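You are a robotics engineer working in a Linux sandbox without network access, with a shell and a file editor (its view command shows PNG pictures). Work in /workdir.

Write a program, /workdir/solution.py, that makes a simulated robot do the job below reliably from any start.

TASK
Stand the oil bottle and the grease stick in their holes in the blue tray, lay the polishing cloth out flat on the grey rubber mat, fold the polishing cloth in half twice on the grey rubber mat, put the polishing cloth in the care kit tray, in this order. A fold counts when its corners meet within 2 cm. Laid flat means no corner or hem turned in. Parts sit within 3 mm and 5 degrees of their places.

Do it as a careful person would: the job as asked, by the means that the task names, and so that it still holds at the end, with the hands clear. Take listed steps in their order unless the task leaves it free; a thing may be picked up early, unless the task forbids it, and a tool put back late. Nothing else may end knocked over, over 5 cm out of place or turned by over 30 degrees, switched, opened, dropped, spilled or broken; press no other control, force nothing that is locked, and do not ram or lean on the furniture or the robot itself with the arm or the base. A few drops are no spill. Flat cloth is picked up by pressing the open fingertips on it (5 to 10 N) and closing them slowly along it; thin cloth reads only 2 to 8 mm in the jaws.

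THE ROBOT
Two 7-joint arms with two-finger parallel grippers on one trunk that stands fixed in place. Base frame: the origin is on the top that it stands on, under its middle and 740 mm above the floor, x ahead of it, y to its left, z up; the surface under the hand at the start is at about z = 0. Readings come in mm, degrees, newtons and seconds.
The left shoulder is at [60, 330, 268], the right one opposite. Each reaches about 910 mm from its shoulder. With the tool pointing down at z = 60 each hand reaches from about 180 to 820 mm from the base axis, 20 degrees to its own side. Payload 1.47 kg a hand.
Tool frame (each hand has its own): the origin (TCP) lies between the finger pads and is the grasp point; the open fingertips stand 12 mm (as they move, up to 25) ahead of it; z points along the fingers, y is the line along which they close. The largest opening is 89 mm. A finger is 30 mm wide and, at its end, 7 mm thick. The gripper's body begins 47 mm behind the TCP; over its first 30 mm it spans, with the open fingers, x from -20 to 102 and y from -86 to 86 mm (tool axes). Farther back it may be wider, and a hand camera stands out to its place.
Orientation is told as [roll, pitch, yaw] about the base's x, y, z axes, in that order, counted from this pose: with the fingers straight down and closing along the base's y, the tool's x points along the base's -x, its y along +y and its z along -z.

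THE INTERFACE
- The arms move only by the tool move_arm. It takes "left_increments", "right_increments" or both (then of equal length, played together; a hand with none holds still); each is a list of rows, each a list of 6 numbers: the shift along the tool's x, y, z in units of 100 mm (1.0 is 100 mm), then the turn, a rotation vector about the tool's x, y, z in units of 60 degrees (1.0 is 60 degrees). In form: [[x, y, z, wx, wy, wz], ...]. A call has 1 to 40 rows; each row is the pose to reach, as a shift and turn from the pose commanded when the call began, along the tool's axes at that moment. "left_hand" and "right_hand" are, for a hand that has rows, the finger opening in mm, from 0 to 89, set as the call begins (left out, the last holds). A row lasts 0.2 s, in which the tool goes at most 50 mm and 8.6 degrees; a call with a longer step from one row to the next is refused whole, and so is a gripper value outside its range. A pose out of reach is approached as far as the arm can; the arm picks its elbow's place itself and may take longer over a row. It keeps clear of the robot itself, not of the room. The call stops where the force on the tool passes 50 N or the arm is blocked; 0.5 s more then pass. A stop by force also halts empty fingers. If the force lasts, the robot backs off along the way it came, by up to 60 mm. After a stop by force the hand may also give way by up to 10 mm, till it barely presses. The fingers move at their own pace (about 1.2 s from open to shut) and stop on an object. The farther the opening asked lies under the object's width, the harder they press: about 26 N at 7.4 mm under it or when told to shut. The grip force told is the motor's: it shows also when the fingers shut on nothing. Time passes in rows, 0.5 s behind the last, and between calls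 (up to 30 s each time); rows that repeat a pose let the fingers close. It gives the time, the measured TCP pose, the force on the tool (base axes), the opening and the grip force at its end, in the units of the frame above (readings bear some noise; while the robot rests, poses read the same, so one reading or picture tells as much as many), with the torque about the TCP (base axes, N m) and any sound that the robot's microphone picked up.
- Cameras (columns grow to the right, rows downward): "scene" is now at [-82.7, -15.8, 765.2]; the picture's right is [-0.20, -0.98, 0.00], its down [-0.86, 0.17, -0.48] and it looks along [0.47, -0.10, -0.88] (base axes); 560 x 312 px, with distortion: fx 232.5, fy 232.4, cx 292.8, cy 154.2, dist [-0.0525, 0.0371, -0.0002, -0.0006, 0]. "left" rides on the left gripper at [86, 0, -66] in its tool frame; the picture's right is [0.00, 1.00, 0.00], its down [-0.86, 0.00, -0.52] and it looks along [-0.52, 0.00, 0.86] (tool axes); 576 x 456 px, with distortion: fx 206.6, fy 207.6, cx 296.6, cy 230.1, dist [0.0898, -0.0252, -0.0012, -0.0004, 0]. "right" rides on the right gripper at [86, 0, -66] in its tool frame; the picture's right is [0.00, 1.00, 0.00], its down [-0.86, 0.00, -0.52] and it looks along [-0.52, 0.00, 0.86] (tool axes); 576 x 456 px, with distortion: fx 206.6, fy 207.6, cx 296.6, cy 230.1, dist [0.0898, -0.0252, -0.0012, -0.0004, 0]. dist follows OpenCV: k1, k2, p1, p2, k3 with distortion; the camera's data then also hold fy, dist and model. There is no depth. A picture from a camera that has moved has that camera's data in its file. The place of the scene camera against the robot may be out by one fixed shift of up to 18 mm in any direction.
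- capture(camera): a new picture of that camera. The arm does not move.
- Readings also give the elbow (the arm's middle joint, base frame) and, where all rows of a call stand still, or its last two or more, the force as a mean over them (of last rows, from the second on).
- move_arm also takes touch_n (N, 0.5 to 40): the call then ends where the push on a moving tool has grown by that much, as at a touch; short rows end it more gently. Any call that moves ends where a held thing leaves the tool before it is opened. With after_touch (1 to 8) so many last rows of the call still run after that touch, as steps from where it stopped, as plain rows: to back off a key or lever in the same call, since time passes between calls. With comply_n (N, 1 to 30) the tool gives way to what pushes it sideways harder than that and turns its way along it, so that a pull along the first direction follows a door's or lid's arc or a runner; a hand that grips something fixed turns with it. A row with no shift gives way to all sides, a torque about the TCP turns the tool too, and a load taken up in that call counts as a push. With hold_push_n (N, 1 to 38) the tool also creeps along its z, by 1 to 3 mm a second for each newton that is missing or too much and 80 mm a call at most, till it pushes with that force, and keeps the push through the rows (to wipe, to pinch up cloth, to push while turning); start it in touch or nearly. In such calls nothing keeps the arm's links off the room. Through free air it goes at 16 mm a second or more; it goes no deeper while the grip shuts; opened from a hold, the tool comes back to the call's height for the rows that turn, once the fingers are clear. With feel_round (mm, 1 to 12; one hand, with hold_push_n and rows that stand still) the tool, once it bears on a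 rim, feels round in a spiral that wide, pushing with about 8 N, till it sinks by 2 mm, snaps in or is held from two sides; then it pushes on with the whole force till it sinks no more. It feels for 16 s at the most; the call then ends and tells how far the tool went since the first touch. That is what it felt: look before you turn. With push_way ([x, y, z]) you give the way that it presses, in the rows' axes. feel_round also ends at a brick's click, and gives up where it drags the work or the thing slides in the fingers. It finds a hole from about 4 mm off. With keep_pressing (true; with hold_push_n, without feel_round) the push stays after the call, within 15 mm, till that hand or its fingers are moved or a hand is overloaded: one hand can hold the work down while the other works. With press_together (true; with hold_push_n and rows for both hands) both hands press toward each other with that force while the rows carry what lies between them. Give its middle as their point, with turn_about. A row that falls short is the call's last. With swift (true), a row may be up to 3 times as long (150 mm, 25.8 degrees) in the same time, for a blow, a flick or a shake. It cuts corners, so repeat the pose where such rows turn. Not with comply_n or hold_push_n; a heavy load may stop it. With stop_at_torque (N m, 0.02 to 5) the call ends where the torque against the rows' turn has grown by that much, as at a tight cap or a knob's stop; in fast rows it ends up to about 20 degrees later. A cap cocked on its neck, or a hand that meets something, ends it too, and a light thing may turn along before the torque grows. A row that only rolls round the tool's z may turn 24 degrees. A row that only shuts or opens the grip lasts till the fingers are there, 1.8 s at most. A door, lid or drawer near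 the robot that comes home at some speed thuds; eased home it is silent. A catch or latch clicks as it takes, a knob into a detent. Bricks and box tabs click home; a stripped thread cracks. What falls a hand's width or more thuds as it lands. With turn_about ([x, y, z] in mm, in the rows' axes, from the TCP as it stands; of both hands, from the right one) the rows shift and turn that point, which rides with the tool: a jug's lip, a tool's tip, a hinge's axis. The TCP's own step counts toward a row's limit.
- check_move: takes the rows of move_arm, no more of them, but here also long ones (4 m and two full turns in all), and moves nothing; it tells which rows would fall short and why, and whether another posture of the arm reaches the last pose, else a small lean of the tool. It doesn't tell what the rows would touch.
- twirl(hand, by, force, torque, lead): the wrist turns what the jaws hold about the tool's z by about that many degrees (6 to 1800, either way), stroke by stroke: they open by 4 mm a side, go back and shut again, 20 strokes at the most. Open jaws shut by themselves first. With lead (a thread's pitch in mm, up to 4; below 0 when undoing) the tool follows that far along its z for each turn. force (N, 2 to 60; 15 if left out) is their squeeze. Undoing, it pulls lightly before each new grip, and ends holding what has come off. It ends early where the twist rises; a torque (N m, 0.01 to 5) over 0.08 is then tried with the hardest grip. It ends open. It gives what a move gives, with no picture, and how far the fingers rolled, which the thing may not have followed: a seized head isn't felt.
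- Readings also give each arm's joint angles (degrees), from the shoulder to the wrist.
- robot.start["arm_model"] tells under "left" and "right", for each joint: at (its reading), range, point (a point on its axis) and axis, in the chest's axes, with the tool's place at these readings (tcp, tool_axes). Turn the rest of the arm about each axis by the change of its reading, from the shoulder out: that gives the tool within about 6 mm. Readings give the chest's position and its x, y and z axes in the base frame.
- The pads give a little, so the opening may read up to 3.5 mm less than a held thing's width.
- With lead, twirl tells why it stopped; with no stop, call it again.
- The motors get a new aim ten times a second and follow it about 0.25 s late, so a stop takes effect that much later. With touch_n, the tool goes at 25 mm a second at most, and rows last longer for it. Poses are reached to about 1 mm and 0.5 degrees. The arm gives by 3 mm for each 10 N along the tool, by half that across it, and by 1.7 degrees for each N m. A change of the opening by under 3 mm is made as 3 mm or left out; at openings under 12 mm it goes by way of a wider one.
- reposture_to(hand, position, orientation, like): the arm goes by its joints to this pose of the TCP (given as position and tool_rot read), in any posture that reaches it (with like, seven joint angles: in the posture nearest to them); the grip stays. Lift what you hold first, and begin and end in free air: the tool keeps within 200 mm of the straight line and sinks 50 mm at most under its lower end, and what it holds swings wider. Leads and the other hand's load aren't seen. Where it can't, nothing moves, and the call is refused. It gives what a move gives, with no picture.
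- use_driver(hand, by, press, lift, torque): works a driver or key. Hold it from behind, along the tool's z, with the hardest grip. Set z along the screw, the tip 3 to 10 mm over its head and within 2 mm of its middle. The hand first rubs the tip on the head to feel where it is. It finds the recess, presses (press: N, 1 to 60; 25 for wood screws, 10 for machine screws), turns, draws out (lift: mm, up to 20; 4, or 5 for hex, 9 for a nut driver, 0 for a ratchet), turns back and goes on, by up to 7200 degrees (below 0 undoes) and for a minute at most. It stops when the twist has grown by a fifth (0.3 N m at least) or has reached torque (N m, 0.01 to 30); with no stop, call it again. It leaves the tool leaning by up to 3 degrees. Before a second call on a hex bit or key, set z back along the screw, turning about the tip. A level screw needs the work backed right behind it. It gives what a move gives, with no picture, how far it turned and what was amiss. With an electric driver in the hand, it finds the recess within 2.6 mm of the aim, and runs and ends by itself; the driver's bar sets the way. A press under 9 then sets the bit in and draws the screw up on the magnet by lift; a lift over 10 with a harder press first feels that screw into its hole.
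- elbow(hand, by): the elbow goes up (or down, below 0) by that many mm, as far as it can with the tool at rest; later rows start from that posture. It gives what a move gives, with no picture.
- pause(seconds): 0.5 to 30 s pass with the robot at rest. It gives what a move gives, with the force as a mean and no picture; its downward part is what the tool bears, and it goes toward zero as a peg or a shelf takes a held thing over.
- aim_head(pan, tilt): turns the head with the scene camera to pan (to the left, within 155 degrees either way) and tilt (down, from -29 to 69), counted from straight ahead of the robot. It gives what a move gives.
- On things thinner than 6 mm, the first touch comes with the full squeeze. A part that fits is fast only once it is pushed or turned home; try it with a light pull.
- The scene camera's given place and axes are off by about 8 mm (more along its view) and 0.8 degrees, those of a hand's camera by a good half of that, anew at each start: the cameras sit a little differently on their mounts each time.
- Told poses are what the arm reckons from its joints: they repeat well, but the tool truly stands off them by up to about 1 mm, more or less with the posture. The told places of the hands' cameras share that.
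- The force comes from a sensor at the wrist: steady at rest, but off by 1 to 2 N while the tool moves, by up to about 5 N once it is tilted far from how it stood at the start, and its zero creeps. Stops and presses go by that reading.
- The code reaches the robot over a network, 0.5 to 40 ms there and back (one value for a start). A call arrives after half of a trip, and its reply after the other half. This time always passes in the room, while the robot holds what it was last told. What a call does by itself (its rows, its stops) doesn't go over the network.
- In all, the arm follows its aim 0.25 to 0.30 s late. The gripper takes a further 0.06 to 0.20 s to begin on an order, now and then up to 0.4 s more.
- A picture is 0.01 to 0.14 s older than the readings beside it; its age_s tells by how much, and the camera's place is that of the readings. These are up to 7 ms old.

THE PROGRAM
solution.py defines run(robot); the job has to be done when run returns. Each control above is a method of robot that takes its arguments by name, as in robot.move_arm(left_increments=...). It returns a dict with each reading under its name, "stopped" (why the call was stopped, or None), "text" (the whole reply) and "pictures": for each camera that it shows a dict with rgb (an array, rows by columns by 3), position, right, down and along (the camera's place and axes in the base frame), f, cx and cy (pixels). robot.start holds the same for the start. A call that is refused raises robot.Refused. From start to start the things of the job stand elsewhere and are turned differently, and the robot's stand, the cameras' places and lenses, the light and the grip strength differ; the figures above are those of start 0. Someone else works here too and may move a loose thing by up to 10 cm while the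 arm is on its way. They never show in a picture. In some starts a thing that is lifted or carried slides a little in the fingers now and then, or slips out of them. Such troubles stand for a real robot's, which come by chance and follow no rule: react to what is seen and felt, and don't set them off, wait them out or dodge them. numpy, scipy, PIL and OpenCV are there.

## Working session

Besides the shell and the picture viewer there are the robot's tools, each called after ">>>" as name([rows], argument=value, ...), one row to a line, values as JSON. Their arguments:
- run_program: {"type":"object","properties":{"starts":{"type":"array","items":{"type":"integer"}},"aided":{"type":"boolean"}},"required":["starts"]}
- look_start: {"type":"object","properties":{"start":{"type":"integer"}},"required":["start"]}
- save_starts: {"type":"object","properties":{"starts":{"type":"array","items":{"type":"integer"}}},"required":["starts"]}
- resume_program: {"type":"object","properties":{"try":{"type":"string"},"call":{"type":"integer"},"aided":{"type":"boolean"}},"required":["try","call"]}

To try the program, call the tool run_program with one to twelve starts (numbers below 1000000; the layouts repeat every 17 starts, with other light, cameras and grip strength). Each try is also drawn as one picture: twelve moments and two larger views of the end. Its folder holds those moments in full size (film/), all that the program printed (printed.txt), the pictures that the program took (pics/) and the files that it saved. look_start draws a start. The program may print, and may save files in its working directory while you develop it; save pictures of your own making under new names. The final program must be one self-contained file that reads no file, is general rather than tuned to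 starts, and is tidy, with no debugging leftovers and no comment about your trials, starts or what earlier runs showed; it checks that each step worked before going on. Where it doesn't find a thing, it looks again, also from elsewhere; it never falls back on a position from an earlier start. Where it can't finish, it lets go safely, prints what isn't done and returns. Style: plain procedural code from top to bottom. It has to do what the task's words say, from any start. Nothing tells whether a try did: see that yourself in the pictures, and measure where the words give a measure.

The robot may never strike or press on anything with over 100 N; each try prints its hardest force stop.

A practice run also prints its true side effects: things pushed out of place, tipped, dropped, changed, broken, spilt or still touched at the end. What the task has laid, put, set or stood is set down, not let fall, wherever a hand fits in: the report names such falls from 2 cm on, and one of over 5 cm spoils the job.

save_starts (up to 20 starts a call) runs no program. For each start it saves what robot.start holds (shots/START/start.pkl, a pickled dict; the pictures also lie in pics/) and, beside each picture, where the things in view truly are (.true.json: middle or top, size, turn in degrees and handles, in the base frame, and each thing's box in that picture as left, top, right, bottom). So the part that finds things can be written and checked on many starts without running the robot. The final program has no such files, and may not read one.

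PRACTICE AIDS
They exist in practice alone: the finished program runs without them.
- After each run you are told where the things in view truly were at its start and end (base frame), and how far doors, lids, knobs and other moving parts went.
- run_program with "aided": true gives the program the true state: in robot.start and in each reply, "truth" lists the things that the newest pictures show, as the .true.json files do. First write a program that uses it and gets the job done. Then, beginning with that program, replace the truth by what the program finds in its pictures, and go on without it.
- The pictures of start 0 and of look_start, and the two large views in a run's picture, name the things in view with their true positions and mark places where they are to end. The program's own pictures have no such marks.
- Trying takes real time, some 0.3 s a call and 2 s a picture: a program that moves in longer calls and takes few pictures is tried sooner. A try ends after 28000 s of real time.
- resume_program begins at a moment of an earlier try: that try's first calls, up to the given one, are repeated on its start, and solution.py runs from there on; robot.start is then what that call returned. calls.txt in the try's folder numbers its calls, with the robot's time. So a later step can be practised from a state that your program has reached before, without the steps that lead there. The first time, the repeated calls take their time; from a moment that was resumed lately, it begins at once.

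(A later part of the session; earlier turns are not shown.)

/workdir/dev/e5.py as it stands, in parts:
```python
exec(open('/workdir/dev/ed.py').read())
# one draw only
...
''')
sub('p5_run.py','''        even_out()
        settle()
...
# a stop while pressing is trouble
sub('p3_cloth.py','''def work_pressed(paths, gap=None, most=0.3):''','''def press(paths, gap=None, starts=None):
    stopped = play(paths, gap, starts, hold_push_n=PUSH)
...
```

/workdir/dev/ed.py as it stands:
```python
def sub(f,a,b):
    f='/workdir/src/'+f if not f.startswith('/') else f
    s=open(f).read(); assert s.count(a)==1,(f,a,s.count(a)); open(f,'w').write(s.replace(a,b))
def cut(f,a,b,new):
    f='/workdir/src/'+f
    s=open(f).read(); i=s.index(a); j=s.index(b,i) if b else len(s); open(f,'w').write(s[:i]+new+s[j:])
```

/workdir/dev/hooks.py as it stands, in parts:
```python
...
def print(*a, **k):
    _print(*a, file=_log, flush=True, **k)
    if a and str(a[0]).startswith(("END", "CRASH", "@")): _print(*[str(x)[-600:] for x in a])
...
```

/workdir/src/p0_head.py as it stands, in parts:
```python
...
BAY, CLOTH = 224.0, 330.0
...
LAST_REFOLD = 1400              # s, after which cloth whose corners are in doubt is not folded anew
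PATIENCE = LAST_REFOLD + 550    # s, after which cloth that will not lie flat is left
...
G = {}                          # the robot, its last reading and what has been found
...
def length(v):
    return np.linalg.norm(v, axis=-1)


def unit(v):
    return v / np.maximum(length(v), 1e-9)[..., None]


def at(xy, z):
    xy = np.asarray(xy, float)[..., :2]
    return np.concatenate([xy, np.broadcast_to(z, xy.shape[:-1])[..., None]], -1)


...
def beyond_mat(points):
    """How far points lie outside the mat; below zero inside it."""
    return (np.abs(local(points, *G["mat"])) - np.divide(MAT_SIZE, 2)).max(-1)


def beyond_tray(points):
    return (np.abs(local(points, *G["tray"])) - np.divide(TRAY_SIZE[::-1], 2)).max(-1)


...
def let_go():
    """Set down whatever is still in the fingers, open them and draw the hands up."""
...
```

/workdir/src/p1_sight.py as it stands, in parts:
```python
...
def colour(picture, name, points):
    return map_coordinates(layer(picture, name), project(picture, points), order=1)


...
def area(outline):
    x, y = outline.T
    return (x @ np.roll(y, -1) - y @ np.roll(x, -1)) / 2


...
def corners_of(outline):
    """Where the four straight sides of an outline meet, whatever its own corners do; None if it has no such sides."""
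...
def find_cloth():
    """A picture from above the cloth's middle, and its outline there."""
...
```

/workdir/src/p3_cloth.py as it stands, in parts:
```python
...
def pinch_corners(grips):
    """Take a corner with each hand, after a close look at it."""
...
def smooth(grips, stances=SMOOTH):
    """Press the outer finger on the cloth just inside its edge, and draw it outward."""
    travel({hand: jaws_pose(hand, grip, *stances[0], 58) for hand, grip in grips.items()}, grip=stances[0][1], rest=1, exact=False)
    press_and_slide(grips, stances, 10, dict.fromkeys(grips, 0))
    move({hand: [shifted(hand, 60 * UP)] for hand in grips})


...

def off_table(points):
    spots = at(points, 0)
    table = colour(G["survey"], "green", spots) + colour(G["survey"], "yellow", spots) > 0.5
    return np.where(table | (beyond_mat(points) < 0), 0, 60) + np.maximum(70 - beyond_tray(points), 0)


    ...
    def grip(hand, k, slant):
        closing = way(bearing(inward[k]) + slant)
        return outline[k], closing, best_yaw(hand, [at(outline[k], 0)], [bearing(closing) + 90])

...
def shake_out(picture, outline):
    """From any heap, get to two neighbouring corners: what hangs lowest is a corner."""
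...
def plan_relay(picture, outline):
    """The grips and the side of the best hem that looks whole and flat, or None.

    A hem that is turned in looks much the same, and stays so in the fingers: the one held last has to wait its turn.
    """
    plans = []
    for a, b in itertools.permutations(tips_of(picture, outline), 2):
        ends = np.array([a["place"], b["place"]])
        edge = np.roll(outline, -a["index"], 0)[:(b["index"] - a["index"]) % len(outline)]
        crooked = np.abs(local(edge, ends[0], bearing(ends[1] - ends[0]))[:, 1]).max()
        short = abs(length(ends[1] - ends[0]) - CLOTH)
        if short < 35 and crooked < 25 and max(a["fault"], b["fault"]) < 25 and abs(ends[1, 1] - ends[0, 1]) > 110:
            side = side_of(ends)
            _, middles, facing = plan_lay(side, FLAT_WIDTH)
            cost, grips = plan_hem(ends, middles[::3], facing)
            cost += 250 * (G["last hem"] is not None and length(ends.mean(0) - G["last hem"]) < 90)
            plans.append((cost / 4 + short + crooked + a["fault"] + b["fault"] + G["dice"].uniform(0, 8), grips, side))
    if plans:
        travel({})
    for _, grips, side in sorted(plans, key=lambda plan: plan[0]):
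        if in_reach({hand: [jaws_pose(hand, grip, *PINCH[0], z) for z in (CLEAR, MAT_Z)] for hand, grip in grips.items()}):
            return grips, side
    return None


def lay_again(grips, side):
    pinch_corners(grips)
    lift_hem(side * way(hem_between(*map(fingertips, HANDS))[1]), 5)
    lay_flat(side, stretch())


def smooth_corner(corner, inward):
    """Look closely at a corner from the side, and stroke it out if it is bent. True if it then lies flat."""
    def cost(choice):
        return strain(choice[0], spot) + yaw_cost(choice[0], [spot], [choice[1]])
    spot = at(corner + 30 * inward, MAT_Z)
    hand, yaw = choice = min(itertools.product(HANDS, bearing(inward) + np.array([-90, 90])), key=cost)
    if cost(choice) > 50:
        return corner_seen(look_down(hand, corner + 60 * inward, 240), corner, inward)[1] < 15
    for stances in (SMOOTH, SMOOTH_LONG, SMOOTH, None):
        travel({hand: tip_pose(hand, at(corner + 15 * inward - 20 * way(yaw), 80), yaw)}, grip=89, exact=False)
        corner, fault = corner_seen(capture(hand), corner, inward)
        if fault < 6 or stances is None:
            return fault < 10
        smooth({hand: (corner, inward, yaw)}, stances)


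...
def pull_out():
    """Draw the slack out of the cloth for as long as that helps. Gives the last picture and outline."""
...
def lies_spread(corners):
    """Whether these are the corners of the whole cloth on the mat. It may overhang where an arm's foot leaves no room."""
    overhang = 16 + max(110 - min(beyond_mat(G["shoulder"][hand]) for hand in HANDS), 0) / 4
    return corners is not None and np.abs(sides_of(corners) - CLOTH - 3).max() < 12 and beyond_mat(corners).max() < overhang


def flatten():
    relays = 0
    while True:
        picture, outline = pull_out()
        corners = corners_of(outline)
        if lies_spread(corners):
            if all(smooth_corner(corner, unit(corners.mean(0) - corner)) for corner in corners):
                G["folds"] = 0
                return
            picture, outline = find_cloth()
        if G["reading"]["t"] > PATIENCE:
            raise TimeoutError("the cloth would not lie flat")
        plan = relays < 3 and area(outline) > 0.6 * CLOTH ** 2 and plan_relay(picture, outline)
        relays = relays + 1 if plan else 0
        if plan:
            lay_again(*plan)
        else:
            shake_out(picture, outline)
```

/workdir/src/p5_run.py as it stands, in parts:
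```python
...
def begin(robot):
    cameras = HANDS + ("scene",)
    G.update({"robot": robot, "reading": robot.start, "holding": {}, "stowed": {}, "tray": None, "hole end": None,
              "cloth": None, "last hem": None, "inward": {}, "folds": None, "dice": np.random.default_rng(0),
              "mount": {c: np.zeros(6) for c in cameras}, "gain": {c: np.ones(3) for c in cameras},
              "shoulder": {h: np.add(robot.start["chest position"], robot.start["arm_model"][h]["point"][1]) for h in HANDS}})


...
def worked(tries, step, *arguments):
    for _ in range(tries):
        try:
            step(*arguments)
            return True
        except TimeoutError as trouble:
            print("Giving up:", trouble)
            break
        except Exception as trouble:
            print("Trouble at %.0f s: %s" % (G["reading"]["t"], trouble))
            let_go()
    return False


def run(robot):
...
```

```bash
cd /workdir; cat src/p0_head.py
```

```text
"""Stow the oil bottle and the grease stick, then flatten, fold and stow the polishing cloth.

Lengths are in mm and angles in degrees, in the robot's base frame. A step that
finds it has not worked raises RuntimeError; its caller lets go, looks again and
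starts over from what it sees.
"""
import itertools

import cv2
import numpy as np
from scipy.ndimage import gaussian_filter1d, map_coordinates, maximum_filter1d
from scipy.optimize import least_squares, minimize
from scipy.spatial.transform import Rotation

HANDS = ("left", "right")
OTHER = {"left": "right", "right": "left"}
SIDE = {"left": 1, "right": -1}
UP = np.array([0.0, 0.0, 1.0])
TOOL_DOWN = np.diag([-1.0, 1.0, -1.0])
TIP = 25.0                      # shut fingertips ahead of the TCP
CLEAR = 150.0                   # TCP height that clears everything on the table
HOVER = 82.0                    # how far above its grasp a hand clears a part
LOW, OVER_TRAY = 14.0, 46.0     # a carried part's foot above the table, and above the tray
APART = 225.0                   # hands this far apart cannot meet, however they are turned
EASY_POSTURE = (-25, -10, 0, 115, 0, 75)
GRIPPER = np.array([(x, y, z) for x in (-15, 15) for half, z in ((35, 22), (45, -10), (70, -47)) for y in (-half, half)]
                   + [(x, y, -47) for x in (45, 75, 102) for y in (-30, 0, 30)])

MAT_SIZE, MAT_Z = (410.0, 370.0), 3.0
TRAY_SIZE, TRAY_Z, TRAY_FLOOR = (234.0, 294.0), 30.0, 4.0
STRIP_Z, HOLE_FLOOR, STRIP_OFFSET, HOLE_OFFSET, BAY_OFFSET = 27.0, 6.0, 115.0, 68.5, 30.0
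BAY, CLOTH = 224.0, 330.0
FLAT_WIDTH = 265.0              # about how far apart the hands hold a hem

LAYER = 1.3
LAST_REFOLD = 1400              # s, after which cloth whose corners are in doubt is not folded anew
PATIENCE = LAST_REFOLD + 550    # s, after which cloth that will not lie flat is left
PUSH = 9                        # N, of the fingertips on cloth

# Stances of the fingers at an edge of the cloth: how far inside it the inner one stands, and their gap.
# On the folded cloth it first draws the top layer back, as the bottom layer will lag when it is dragged.
PINCH = [(42, gap) for gap in (54, 38, 25, 14, 0)]
PINCH_FOLDED = [(40, 66), (50, 66)] + [(59, gap) for gap in (66, 49, 33, 18, 0)]
SMOOTH = [(64, gap) for gap in (40, 52, 64, 74)]
SMOOTH_LONG = [(72, gap) for gap in (20, 33, 46, 59, 72, 84)]
RIDGE_GAPS = (46, 35, 24, 12, 0)

# Ways of the fingertips, as distance toward the cloth's body and height above the mat.
# They end a little above it, where a pinched edge has room to spring open.
DRAG = [(430, 440), (380, 330), (30, 50), (0, 30)]
TRAIL = [(310, 310), (280, 270), (20, 42), (0, 26)]
LAYS = [[(lead, 316), (lead - 45, 272), (20, 50), (0, 24)] for lead in (360, 332, 300)]
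FOLD_LAYS = [[(lead, 170), (lead - 15, 150), (0.72 * lead, 130), (0.47 * lead, 94), (45, 43), (0, 24)] for lead in (320, 290, 260, 230)]
LANDING = [(40, 60), (39, 35), (29, 18), (11, 13), (0, 10)]
DRAW = [(215, 56), (150, 56), (70, 46), (20, 32), (0, 22)]

# By the layers that a fold takes: the half turns that the hands may have, and the rolls with which they may lay it down.
FLIPS = {1: (0, 180), 2: (0,)}
ROLLS = {1: (0,), 2: (42, 35, 28, 20)}

# Outlines are rings (height from, radius from, height to, radius to, colour). The
# first of the colours is the one to search for, and lies about the key height.
PARTS = {
    "oil bottle": {
        "width": 32, "height": 94, "hole": 17.4, "colours": ("red", "yellow", "white"), "key height": 75,
        "outline": [(0, 15.8, 26.5, 15.8, "white"), (26.5, 15.8, 52, 15.8, "yellow"), (52, 15.8, 57, 15, "white"),
                    (57, 15, 65.5, 9, "white"), (65.5, 8.5, 76.7, 8.5, "red"), (76.7, 3.4, 94, 1.6, "red")]},
    "grease stick": {
        "width": 22, "height": 64, "hole": 12.2, "colours": ("sky", "black"), "key height": 24,
        "outline": [(1.5, 10, 52.4, 10.3, "sky"), (52.4, 10.6, 64, 10.6, "black")]},
}

G = {}                          # the robot, its last reading and what has been found


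# ---------------------------------------------------------------- geometry

def way(angle):
    return np.array([np.cos(np.radians(angle)), np.sin(np.radians(angle))])


def bearing(v):
    return np.degrees(np.arctan2(v[1], v[0]))


def wrap(angle):
    return (angle + 180) % 360 - 180


def length(v):
    return np.linalg.norm(v, axis=-1)


def unit(v):
    return v / np.maximum(length(v), 1e-9)[..., None]


def at(xy, z):
    xy = np.asarray(xy, float)[..., :2]
    return np.concatenate([xy, np.broadcast_to(z, xy.shape[:-1])[..., None]], -1)


def local(points, middle, angle):
    """Points of the table in the axes of something that lies at middle, turned by angle."""
    return (np.asarray(points)[..., :2] - middle) @ np.c_[way(angle), way(angle + 90)]


def beyond_mat(points):
    """How far points lie outside the mat; below zero inside it."""
    return (np.abs(local(points, *G["mat"])) - np.divide(MAT_SIZE, 2)).max(-1)


def beyond_tray(points):
    return (np.abs(local(points, *G["tray"])) - np.divide(TRAY_SIZE[::-1], 2)).max(-1)


def turn(vector):
    return Rotation.from_rotvec(np.radians(vector)).as_matrix()


def leaning(direction, angle):
    """The turn that swings downward fingers toward a level direction."""
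    return turn(angle * np.array([direction[1], -direction[0], 0.0]))


def tool(yaw):
    return turn(yaw * UP) @ TOOL_DOWN


# ---------------------------------------------------------------- reach

def azimuth(hand, p):
    return bearing(p[:2] - G["shoulder"][hand][:2])


def wrist_turn(hand, p, yaw):
    """Where the last joint stands in its travel, 0 to 360; it cannot pass those ends."""
    return SIDE[hand] * (yaw - azimuth(hand, p)) % 360


def overreach(hand, p, R, margin=0):
    """By how much the wrist would be too far from the shoulder or too near to it."""
    out = p - G["shoulder"][hand]
    wrist = out - 247 * R[:, 2] - 76 * unit(out - (out @ R[:, 2]) * R[:, 2])
    return max(length(wrist) - 635 + margin, 168 + margin - wrist[:2] @ unit(out[:2]), 0)


def lean_needed(hand, tip):
    """The least lean, outward or (below zero) inward, with which the fingertips reach tip."""
    out = tip - G["shoulder"][hand]
    angles = np.array(sorted(np.arange(-46, 47, 2.0), key=abs))
    s, c = np.sin(np.radians(angles)), np.cos(np.radians(angles))
    radius = length(out[:2]) - (247 + TIP) * s - 76 * c
    height = out[2] + (247 + TIP) * c - 76 * s
    miss = np.maximum(np.maximum(np.hypot(radius, height) - 622, 172 - radius), 0)
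    return angles[np.argmin(miss)], miss.min()


def tip_pose(hand, tip, yaw):
    """The pose with the fingertips at tip, upright where the arm allows."""
    R = leaning(way(azimuth(hand, tip)), lean_needed(hand, tip)[0]) @ tool(yaw)
    return tip - TIP * R[:, 2], R


def nearness(hand, tip):
    """By how much the fingertips are too near the robot's own body or the stowed parts."""
    radius = length(tip[:2] - G["shoulder"][hand][:2])
    cost = max(150 - radius, 0) * (tip[2] < 200) + min(max(300 - radius, 0), 30) * (tip[2] < 15)
    cost += max(260 - length(tip[:2] - G["shoulder"][OTHER[hand]][:2]), 0)
    cost += max(170 - length(tip[:2]), 0)
    return cost + sum(max(120 - length(tip[:2] - place), 0) for place in G["stowed"].values()) * (tip[2] < 110) / 2


def strain(hand, tip):
    """How awkward a place is for a hand: its lean, and its nearness to what it must not touch."""
    lean, miss = lean_needed(hand, tip)
    return abs(lean) + 3 * miss + nearness(hand, tip)


def yaw_cost(hand, tips, yaws):
    """How badly a run of poses suits the last joint, or swings the camera into something."""
    angles = np.unwrap([wrist_turn(hand, p, yaw) for p, yaw in zip(tips, yaws)], period=360)
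    cost = 10 * max(14 - angles.min(), angles.max() - 346, 0) + np.abs(angles - 170).max() / 40
    for tip, yaw in zip(tips, yaws):
        camera = tip[:2] - 95 * way(yaw)
        cost += max(110 - length(camera), 0)
        cost += sum(max(130 - length(camera - G["shoulder"][h][:2]), 0) for h in HANDS)
        cost += sum(max(85 - length(camera - place), 0) for place in G["stowed"].values()) * (tip[2] < 70)
        if OTHER[hand] in G["holding"]:
            cost += max(170 - length(camera - pose_of(OTHER[hand])[0][:2]), 0)
    return cost


def best_yaw(hand, tips, yaws):
    """The fingers look alike after half a turn: give the first yaw in its better version."""
    return yaws[0] + min((0, 180), key=lambda k: yaw_cost(hand, tips, np.add(yaws, k)))


# ---------------------------------------------------------------- motion

def reading(hand, name):
    return G["reading"][hand + "_" + name]


def pose_of(hand):
    R = Rotation.from_euler("xyz", reading(hand, "tool_rot"), degrees=True).as_matrix()
    return np.array(reading(hand, "position"), float), R @ TOOL_DOWN


def shifted(hand, by):
    p, R = pose_of(hand)
    return p + by, R


def yaw_and_lean(hand, p, R):
    axis = np.cross(-UP, R[:, 2])
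    lean = unit(axis) * np.degrees(np.arctan2(length(axis), -R[2, 2]))
    turned = wrist_turn(hand, p, bearing(-(turn(lean).T @ R)[:, 0]))
    if np.allclose(p, pose_of(hand)[0]) and np.allclose(R, pose_of(hand)[1]):
        joint = reading(hand, "joint angles")[6] + 180
        turned = joint + wrap(turned - joint)
    return azimuth(hand, p) + SIDE[hand] * turned, lean


def between(hand, start, end, count, arc):
    """Poses from start to end, straight or in an arc about the shoulder, within the last joint's travel."""
    (p0, _), (p1, _) = start, end
    (yaw0, lean0), (yaw1, lean1) = yaw_and_lean(hand, *start), yaw_and_lean(hand, *end)
    centre = G["shoulder"][hand][:2]
    poses = []
    for t in np.arange(1, count + 1) / count:
        p = p0 + t * (p1 - p0)
        if arc:
            radius = (1 - t) * length(p0[:2] - centre) + t * length(p1[:2] - centre)
            p = at(centre + radius * way((1 - t) * azimuth(hand, p0) + t * azimuth(hand, p1)), p[2])
        poses.append((p, turn(lean0 + t * (lean1 - lean0)) @ tool(yaw0 + t * (yaw1 - yaw0))))
    return poses


def increment(start, end):
    (p0, R0), (p1, R1) = start, end
    return np.r_[R0.T @ (p1 - p0) / 100, np.degrees(Rotation.from_matrix(R0.T @ R1).as_rotvec()) / 60]


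def rows_needed(hand, start, end, step, arc):
    poses = [start] + between(hand, start, end, 12, arc)
    steps = np.array([increment(a, b) for a, b in zip(poses, poses[1:])])
    return max(1, int(np.ceil(12 * max(100 * length(steps[:, :3]).max() / step, 60 * length(steps[:, 3:]).max() / 8))))


def play(paths, grip=None, starts=None, **options):
    """Run one call's worth of poses for each hand, counted from its start or else from where it is."""
    for hand, poses in paths.items():
        options[hand + "_increments"] = [increment(starts[hand] if starts else pose_of(hand), pose).tolist() for pose in poses]
        if grip is not None:
            options[hand + "_hand"] = float(grip)
    try:
        G["reading"] = G["robot"].move_arm(**options)
    except G["robot"].Refused as refusal:
        raise RuntimeError("a move was refused: %s" % refusal)
    return G["reading"]["stopped"]


def move(goals, step=45, grip=None, rest=0, arc=False, exact=True, **options):
    """Take the hands, in step, through their lists of poses. True if a touch ended the move."""
    goals = {hand: list(poses) for hand, poses in goals.items()}
    for _ in range(12):
        paths, stage = {hand: [] for hand in goals}, []
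        starts = {hand: pose_of(hand) for hand in goals}
        for k, ends in enumerate(zip(*goals.values())):
            ends = dict(zip(goals, ends))
            count = max(rows_needed(hand, starts[hand], ends[hand], step, arc) for hand in goals)
            for hand in goals:
                paths[hand] += between(hand, starts[hand], ends[hand], count, arc)
            starts = ends
            stage += [k] * count
        paths = {hand: (poses + poses[-1:] * rest)[:40] for hand, poses in paths.items()}
        stopped = play(paths, grip, **options)
        grip, done = None, 40
        if stopped and "left the tool" in stopped:
            # Cloth that settles in the jaws is told in the same words as a loss.
            check_hold()
            done = int(stopped.split("row ")[1].split()[0]) - 1
        elif stopped and "touch_n" in options:
            return True
        elif stopped:
            raise RuntimeError("the arm was stopped: " + stopped)
        elif exact:
            for hand, poses in paths.items():
                miss = increment(pose_of(hand), poses[-1])
                if 100 * length(miss[:3]) > 12 or 60 * length(miss[3:]) > 6:
                    raise RuntimeError("the %s hand fell short of its aim" % hand)
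        if done >= len(stage):
            check_hold()
            return False
        goals = {hand: poses[stage[done]:] for hand, poses in goals.items()}
    raise RuntimeError("a move kept being stopped")


def in_reach(goals):
    """Whether the hands can go through their lists of poses, in step, from where they are."""
    rows = {}
    for hand, poses in goals.items():
        legs = [between(hand, *leg, 3, k == 0) for k, leg in enumerate(itertools.pairwise([pose_of(hand), *poses]))]
        rows[hand + "_increments"] = [increment(pose_of(hand), pose).tolist() for leg in legs for pose in leg]
    try:
        return "short" not in G["robot"].check_move(**rows)["text"]
    except G["robot"].Refused:
        return False


def check_hold():
    for hand, least in G["holding"].items():
        if reading(hand, "finger_gap") < least:
            raise RuntimeError("the %s hand lost its hold" % hand)


def stay(hands, rows=1, grip=None, **options):
    return play({hand: [pose_of(hand)] * rows for hand in hands}, grip, **options)


def release(hands, gap):
    for hand in hands:
        G["holding"].pop(hand, None)
    stay(hands, 3, gap)


def parked(hand):
    """Off to the hand's own side, with its wrist turned much as it is."""
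    angle = SIDE[hand] * 25
    turned = np.clip(reading(hand, "joint angles")[6] + 180, 60, 300)
    return at(G["shoulder"][hand][:2] + 380 * way(angle), 300), tool(angle + SIDE[hand] * turned)


def untwist(hand):
    """Park an arm anew whose shoulder has wound up toward the end of its travel."""
    joints = reading(hand, "joint angles")
    if abs(joints[0]) > 125 or abs(joints[2]) > 100:
        p, R = pose_of(hand)
        move({hand: [(at(p, max(p[2], 230)), R)]}, exact=False)
        p, R = parked(hand)
        try:
            G["reading"] = G["robot"].reposture_to(hand=hand, position=p.tolist(), orientation=[0, 0, float(bearing(-R[:, 0]))],
                                                   like=[*EASY_POSTURE, joints[6]])
        except G["robot"].Refused as refusal:
            print("The %s arm stays as it is: %s" % (hand, refusal))


def travel(goals, **options):
    """Take empty hands to their poses over everything on the table; an idle hand makes room."""
    empty = [hand for hand in HANDS if hand not in G["holding"]]
    for hand in empty:
        if hand not in goals or length(goals[hand][0] - pose_of(hand)[0]) > 100:
            untwist(hand)
    travel_together({hand: parked(hand) for hand in empty if hand not in goals and length(pose_of(hand)[0] - parked(hand)[0]) > 30},
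                    grip=89, exact=False)
    travel_together(goals, **options)


def in_turns(goals):
    """The groups in which hands go on their arcs to their goals: together, unless they would meet."""
    if len(goals) < 2:
        return [list(goals)] if goals else []
    left, right = (np.array([p[:2] for p, _ in between(hand, pose_of(hand), goals[hand], 16, True)]) for hand in HANDS)
    choices = [(length(left - right).min() + 10, [HANDS]),
               (min(length(left - right[0]).min(), length(left[-1] - right).min()), [["left"], ["right"]]),
               (min(length(right - left[0]).min(), length(right[-1] - left).min()), [["right"], ["left"]])]
    return max(choices, key=lambda choice: min(choice[0], APART + 20))[1]


def travel_together(goals, **options):
    routes = {}
    for hand, (p1, R1) in goals.items():
        p0, R0 = pose_of(hand)
        floor = CLEAR if length(increment((p0, R0), (at(p1, p0[2]), R1))) > 0.7 else 0
        if p0[2] < max(floor, 80) - 10:
            move({hand: [(at(p0, max(floor, 80)), R0)]}, exact=False)
        routes[hand] = [(at(p1, max(p1[2], floor)), R1), (p1, R1)]
    for hands in in_turns(goals):
        move({hand: routes[hand] for hand in hands}, arc=True, **options)


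def let_go():
    """Set down whatever is still in the fingers, open them and draw the hands up."""
    holding = [hand for hand in G["holding"] if reading(hand, "finger_gap") >= G["holding"][hand]]
    G["holding"].clear()

    def to_height(hands, z, inward=0, **options):
        if hands:
            shift = inward * (G["mat"][0] - np.mean([pose_of(hand)[0][:2] for hand in hands], 0)) if inward else 0
            move({hand: [(at(pose_of(hand)[0][:2] + shift, z), pose_of(hand)[1])] for hand in hands}, exact=False, **options)

    def open_and_leave(hand):
        if pose_of(hand)[0][2] < CLEAR:
            stay([hand], 3, max(50, reading(hand, "finger_gap")))
            to_height([hand], CLEAR)

    steps = [lambda: to_height([hand for hand in holding if pose_of(hand)[0][2] > 130], 130, inward=0.6),
             lambda: to_height([hand for hand in holding if pose_of(hand)[0][2] > 60], 45, step=5, touch_n=4),
             *(lambda hand=hand: open_and_leave(hand) for hand in HANDS)]
    for step in steps:
        try:
            step()
        except RuntimeError as trouble:
            print("While letting go:", trouble)
```

```bash
cd /workdir; ls; ls -d tries/* 2>/dev/null | tail -15; ls runs 2>/dev/null | tail; cat dev/ends.py; cat tmp/t4.py
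```

```text
__pycache__
dev
old
pics
runs
shots
solution.py
src
start0
tmp
091_start152
091_start153
091_start154
091_start155
091_start156
091_start157
091_start158
091_start159
091_start160
091_start161
import numpy as np,itertools,sys
C={150:[[651,219,18],[652,220,5],[647,215,8],[648,214,9]],151:[[578,222,9],[580,221,7],[584,223,5],[583,218,14]],153:[[658,210,21],[658,205,22],[652,212,6],[655,218,5]],154:[[575,224,5],[581,231,5],[581,224,24],[580,220,9]],155:[[595,228,5],[593,217,5],[585,208,9],[594,210,11]],157:[[654,227,16],[647,192,15],[642,199,5],[655,207,6]],159:[[657,224,23],[658,223,21],[657,226,7],[659,226,5]],160:[[666,215,5],[659,212,8],[652,211,5],[709,219,7]],161:[[664,212,5],[660,204,12],[655,205,11],[661,206,5]]}
for k,c in C.items():
    c=np.array(c,float); print(k,'3D %.1f'%max(np.linalg.norm(a-b) for a in c for b in c),'2D %.1f'%max(np.linalg.norm((a-b)[:2]) for a in c for b in c))
exec(open('/workdir/dev/mock.py').read())
for f in 'ABC':
    Mock(f); G['folds']=None; G['cloth']=None; M.update(cloth=rect(np.array([200,-150]),10,220,200),taut=[350,350]+[280]*20); M['verbose']=False
    T=time.time()
    flatten(); print(corners_of(find_cloth()[1]), time.time()-T)
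    lay_again(*plan_relay(*find_cloth()))
    M["cloth"]=rect(*G["mat"],318,333); pull_out(); M["cloth"]=rect(*G["mat"],333,333); fold(1); fold(2); even_out(); print(time.time()-T); stow_cloth(); let_go()
```

```bash
cd /workdir; python3 - <<'EOF'
exec(open('dev/ed.py').read())
sub('p3_cloth.py','''def off_table(points):
    spots = at(points, 0)
    table = colour(G["survey"], "green", spots) + colour(G["survey"], "yellow", spots) > 0.5
    return np.where(table | (beyond_mat(points) < 0), 0, 60) + np.maximum(70 - beyond_tray(points), 0)
''','''def on_table(points):
    spots = at(points, 0)
    return (colour(G["survey"], "green", spots) + colour(G["survey"], "yellow", spots) > 0.5) | (beyond_mat(points) < 0)


def off_table(points):
    return np.where(on_table(points), 0, 60) + np.maximum(70 - beyond_tray(points), 0)
''')
sub('p3_cloth.py','''            cost += 250 * (G["last hem"] is not None and length(ends.mean(0) - G["last hem"]) < 90)
''','''            cost += 250 * (G["last hem"] is not None and length(ends.mean(0) - G["last hem"]) < 90)
            cost += 150 * np.sum(~on_table(ends))
''')
sub('p3_cloth.py','''def lay_again(grips, side):
    pinch_corners(grips)
''','''def lay_again(grips, side):
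    G["last hem"] = np.mean([grip[0] for grip in grips.values()], 0)
    pinch_corners(grips)
''')
sub('p3_cloth.py','''def smooth_corner(corner, inward):
    """Look closely at a corner from the side, and stroke it out if it is bent. True if it then lies flat."""''','''def smooth_corner(corner, inward, most):
    """Look closely at a corner from the side, and stroke it out if it is bent. True if its fault is then small enough."""''')
sub('p3_cloth.py','corner, inward)[1] < 15\n','corner, inward)[1] < max(most, 15)\n')
sub('p3_cloth.py','''        if fault < 6 or stances is None:
            return fault < 10
        smooth({hand: (corner, inward, yaw)}, stances)
''','''        if fault < 6 or stances is None or not worked(1, smooth, {hand: (corner, inward, yaw)}, stances):
            return fault < most
''')
cut('p3_cloth.py','def flatten():',None,'''def flatten():
    while True:
        picture, outline = pull_out()
        corners = corners_of(outline)
        if lies_spread(corners):
            # A tip that merely curls up shows a smaller fault than one that is turned in, and may never go down.
            most = 10 if G["bent lays"] < 2 else 17
            G["bent lays"] += 1
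            if all(smooth_corner(corner, unit(corners.mean(0) - corner), most) for corner in corners):
                G["folds"] = G["relays"] = G["bent lays"] = 0
                return
            picture, outline = find_cloth()
        if G["reading"]["t"] > PATIENCE:
            raise RuntimeError("the cloth would not lie flat")
        plan = G["relays"] < 3 and area(outline) > 0.6 * CLOTH ** 2 and plan_relay(picture, outline)
        G["relays"] = G["relays"] + 1 if plan else 0
        if plan:
            lay_again(*plan)
        else:
            shake_out(picture, outline)
''')
sub('p5_run.py','''              "cloth": None, "last hem": None, "inward": {}, "folds": None, "dice": np.random.default_rng(0),
''','''              "cloth": None, "last hem": None, "inward": {}, "folds": None, "relays": 0, "bent lays": 0,
              "dice": np.random.default_rng(0),
''')
sub('p5_run.py','''        except TimeoutError as trouble:
            print("Giving up:", trouble)
            break
        except Exception as trouble:
            print("Trouble at %.0f s: %s" % (G["reading"]["t"], trouble))
            let_go()
''','''        except Exception as trouble:
            print("Trouble at %.0f s: %s" % (G["reading"]["t"], trouble))
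            let_go()
        if G["reading"]["t"] > PATIENCE:
            break
''')
sub('p0_head.py','PATIENCE = LAST_REFOLD + 550    # s, after which cloth that will not lie flat is left','PATIENCE = LAST_REFOLD + 550    # s, after which nothing is tried again')
EOF
cat src/p*.py > solution.py; grep -n "TimeoutError" solution.py; head -30 dev/mock.py; grep -n "def colour" -A14 src/p1_sight.py; grep -n "def corner_seen" -A28 src/p1_sight.py; time python3 tmp/t4.py 2>&1 | tail -15
```

```text
# offline smoke test: kinematic robot, flat-shaded pictures, scripted cloth polygon in M["cloth"]
exec(open('/workdir/dev/load.py').read())
M = {"verbose": False}
class Mock:
    class Refused(Exception): pass
    def __init__(s, folder):
        s.start = shot(0)[0]; begin(s); G['robot'] = s; G['holding'] = {}
        mat, tray = {'A': ((491, 4, 45), (745, 245, -45)), 'B': ((421, 4, 45), (675, 245, -45)), 'C': ((295, 200, 90), (304, 550, 0))}[folder]
        G.update({'mat': (np.array(mat[:2], float), mat[2]), 'tray': (np.array(tray[:2], float), tray[2]), 'hole end': {'oil bottle': -1, 'grease stick': 1}})
        G['survey'] = prepared(shot({'A': 0, 'B': 1, 'C': 3}[folder])[0]['pictures']['scene'], 'scene')
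        G['mount'] = {c: np.zeros(6) for c in G['mount']}; G['gain'] = {c: np.ones(3) for c in G['gain']}
        G['stowed'] = {n: hole_of(n) for n in PARTS}; s.r = dict(s.start, stopped=None); s.rays = {}
    def move_arm(s, **k):
        r = dict(s.r, stopped=None); G['reading'] = s.r
        for h in HANDS:
            rows = k.get(h + '_increments')
            if not rows: continue
            rows = np.array(rows); assert len(rows) <= 40
            p, R = pose_of(h)
            ps = [(p, R)] + [(p + R @ x[:3] * 100, R @ turn(x[3:] * 60)) for x in rows]
            st = np.array([increment(a, b) for a, b in zip(ps, ps[1:])])
            assert length(st[:, :3]).max() < 0.5 and length(st[:, 3:]).max() * 60 < 8.6, st
            if 'touch_n' in k: ps = ps[:-1]; r['stopped'] = 'touch'
            if 'touch_n' in k and len(k.get('right_increments', [])) and len(k.get('left_increments', [])):
                ps = [(at((p[0], SIDE[h] * M['taut'].pop(0) / 2), p[2]), R)]
            p, R = ps[-1]
            if 'hold_push_n' in k: p = at(p, 28)
            over = max(overreach(h, *x) for x in ps)
            r[h + '_position'] = p; r[h + '_tool_rot'] = Rotation.from_matrix(R @ TOOL_DOWN).as_euler('xyz', degrees=True)
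            r[h + '_joint angles'] = [0] * 6 + [wrist_turn(h, p, r[h + '_tool_rot'][2]) - 180]
60:def colour(picture, name, points):
61-    return map_coordinates(layer(picture, name), project(picture, points), order=1)
62-
63-
64-def grid(middle, half, cell):
65-    steps = np.arange(-half, half + cell / 2, cell)
66-    return np.stack(np.meshgrid(middle[0] + steps, middle[1] + steps, indexing="ij"), -1)
67-
68-
69-def look_down(hand, target, height, turned=None):
70-    """Take a picture with the hand's camera from above a place."""
71-    if turned is None:
72-        now = yaw_and_lean(hand, *pose_of(hand))[0]
73-        turned = np.clip(wrist_turn(hand, target, now), 30, 330)
74-        turned = min(turned + np.arange(-180, 181, 30), key=lambda t: abs(t - turned) / 30 + 99 * (not 30 <= t <= 330)
464:def corner_seen(picture, corner, inward):
465-    """Where the hems at a corner would meet, and by how much the cloth differs from a flat corner there."""
466-    outline, axes = cloth_outline(picture, corner, 140), bearing(inward) - 45
467-    points = local(np.empty((0, 2)) if outline is None else outline, corner, axes)
468-    hems = [points[(np.abs(points[:, 1 - k] - 58) < 16) & (np.abs(points[:, k]) < 22), k] for k in (0, 1)]
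469-    if min(map(len, hems)) < 20:
470-        raise RuntimeError("the cloth is no longer where it was")
471-    offset = np.array([np.median(hem) for hem in hems])
472-    near = points[length(points - offset) < 70] - offset
473-    depth, aside = local(near, (0, 0), 45).T
474-    blunt = np.ptp(aside[depth < depth.min() + 6]) - 14
475-    fault = max(length(near[depth.argmin()]), blunt, np.abs(near[near.max(1) < 42].min(1)).max(initial=0))
476-    return corner + offset @ [way(axes), way(axes + 90)], fault
477-
478-
479-def tip_near(picture, guess, inward, reach):
480-    """The cloth's tip nearest to a guess that points much the same way, or None."""
481-    outline = cloth_outline(picture, guess, reach + 110)
482-    tips = [] if outline is None else tips_of(picture, outline)
483-    places = [tip["place"] for tip in tips if length(tip["place"] - guess) < reach and tip["inward"] @ inward > 0.4]
484-    return min(places, key=lambda place: length(place - guess), default=None)
485-
486-
487-def look_at_cloth(hand, near, height=320):
488-    picture = look_down(hand, near, height)
489-    return picture, cloth_outline(picture, near, 420)
490-
491-
492-def find_cloth():
 [ 491.02 -228.84]
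 [ 723.73    3.97]
 [ 490.94  236.74]] 3.1811859607696533
27.549402236938477
[[ 188.26    4.03]
 [ 420.95 -228.78]
 [ 653.77    4.04]
 [ 421.06  236.74]] 3.353562116622925
lay_down r [558. -64. 150.] [ 0.  0. 87.] J7 121 OVER 6
28.35626983642578
[[130.41 364.58]
 [130.53  35.52]
 [459.55  35.3 ]
 [459.47 364.49]] 3.045992136001587
28.15601396560669
real	1m26.010s
user	1m24.796s
sys	0m1.060s
```

```bash
cd /workdir; mkdir -p old/src_092; cp src/*.py old/src_092/; cp solution.py old/solution_092.py; python3 -m py_compile solution.py && echo ok
```

```text
ok
```

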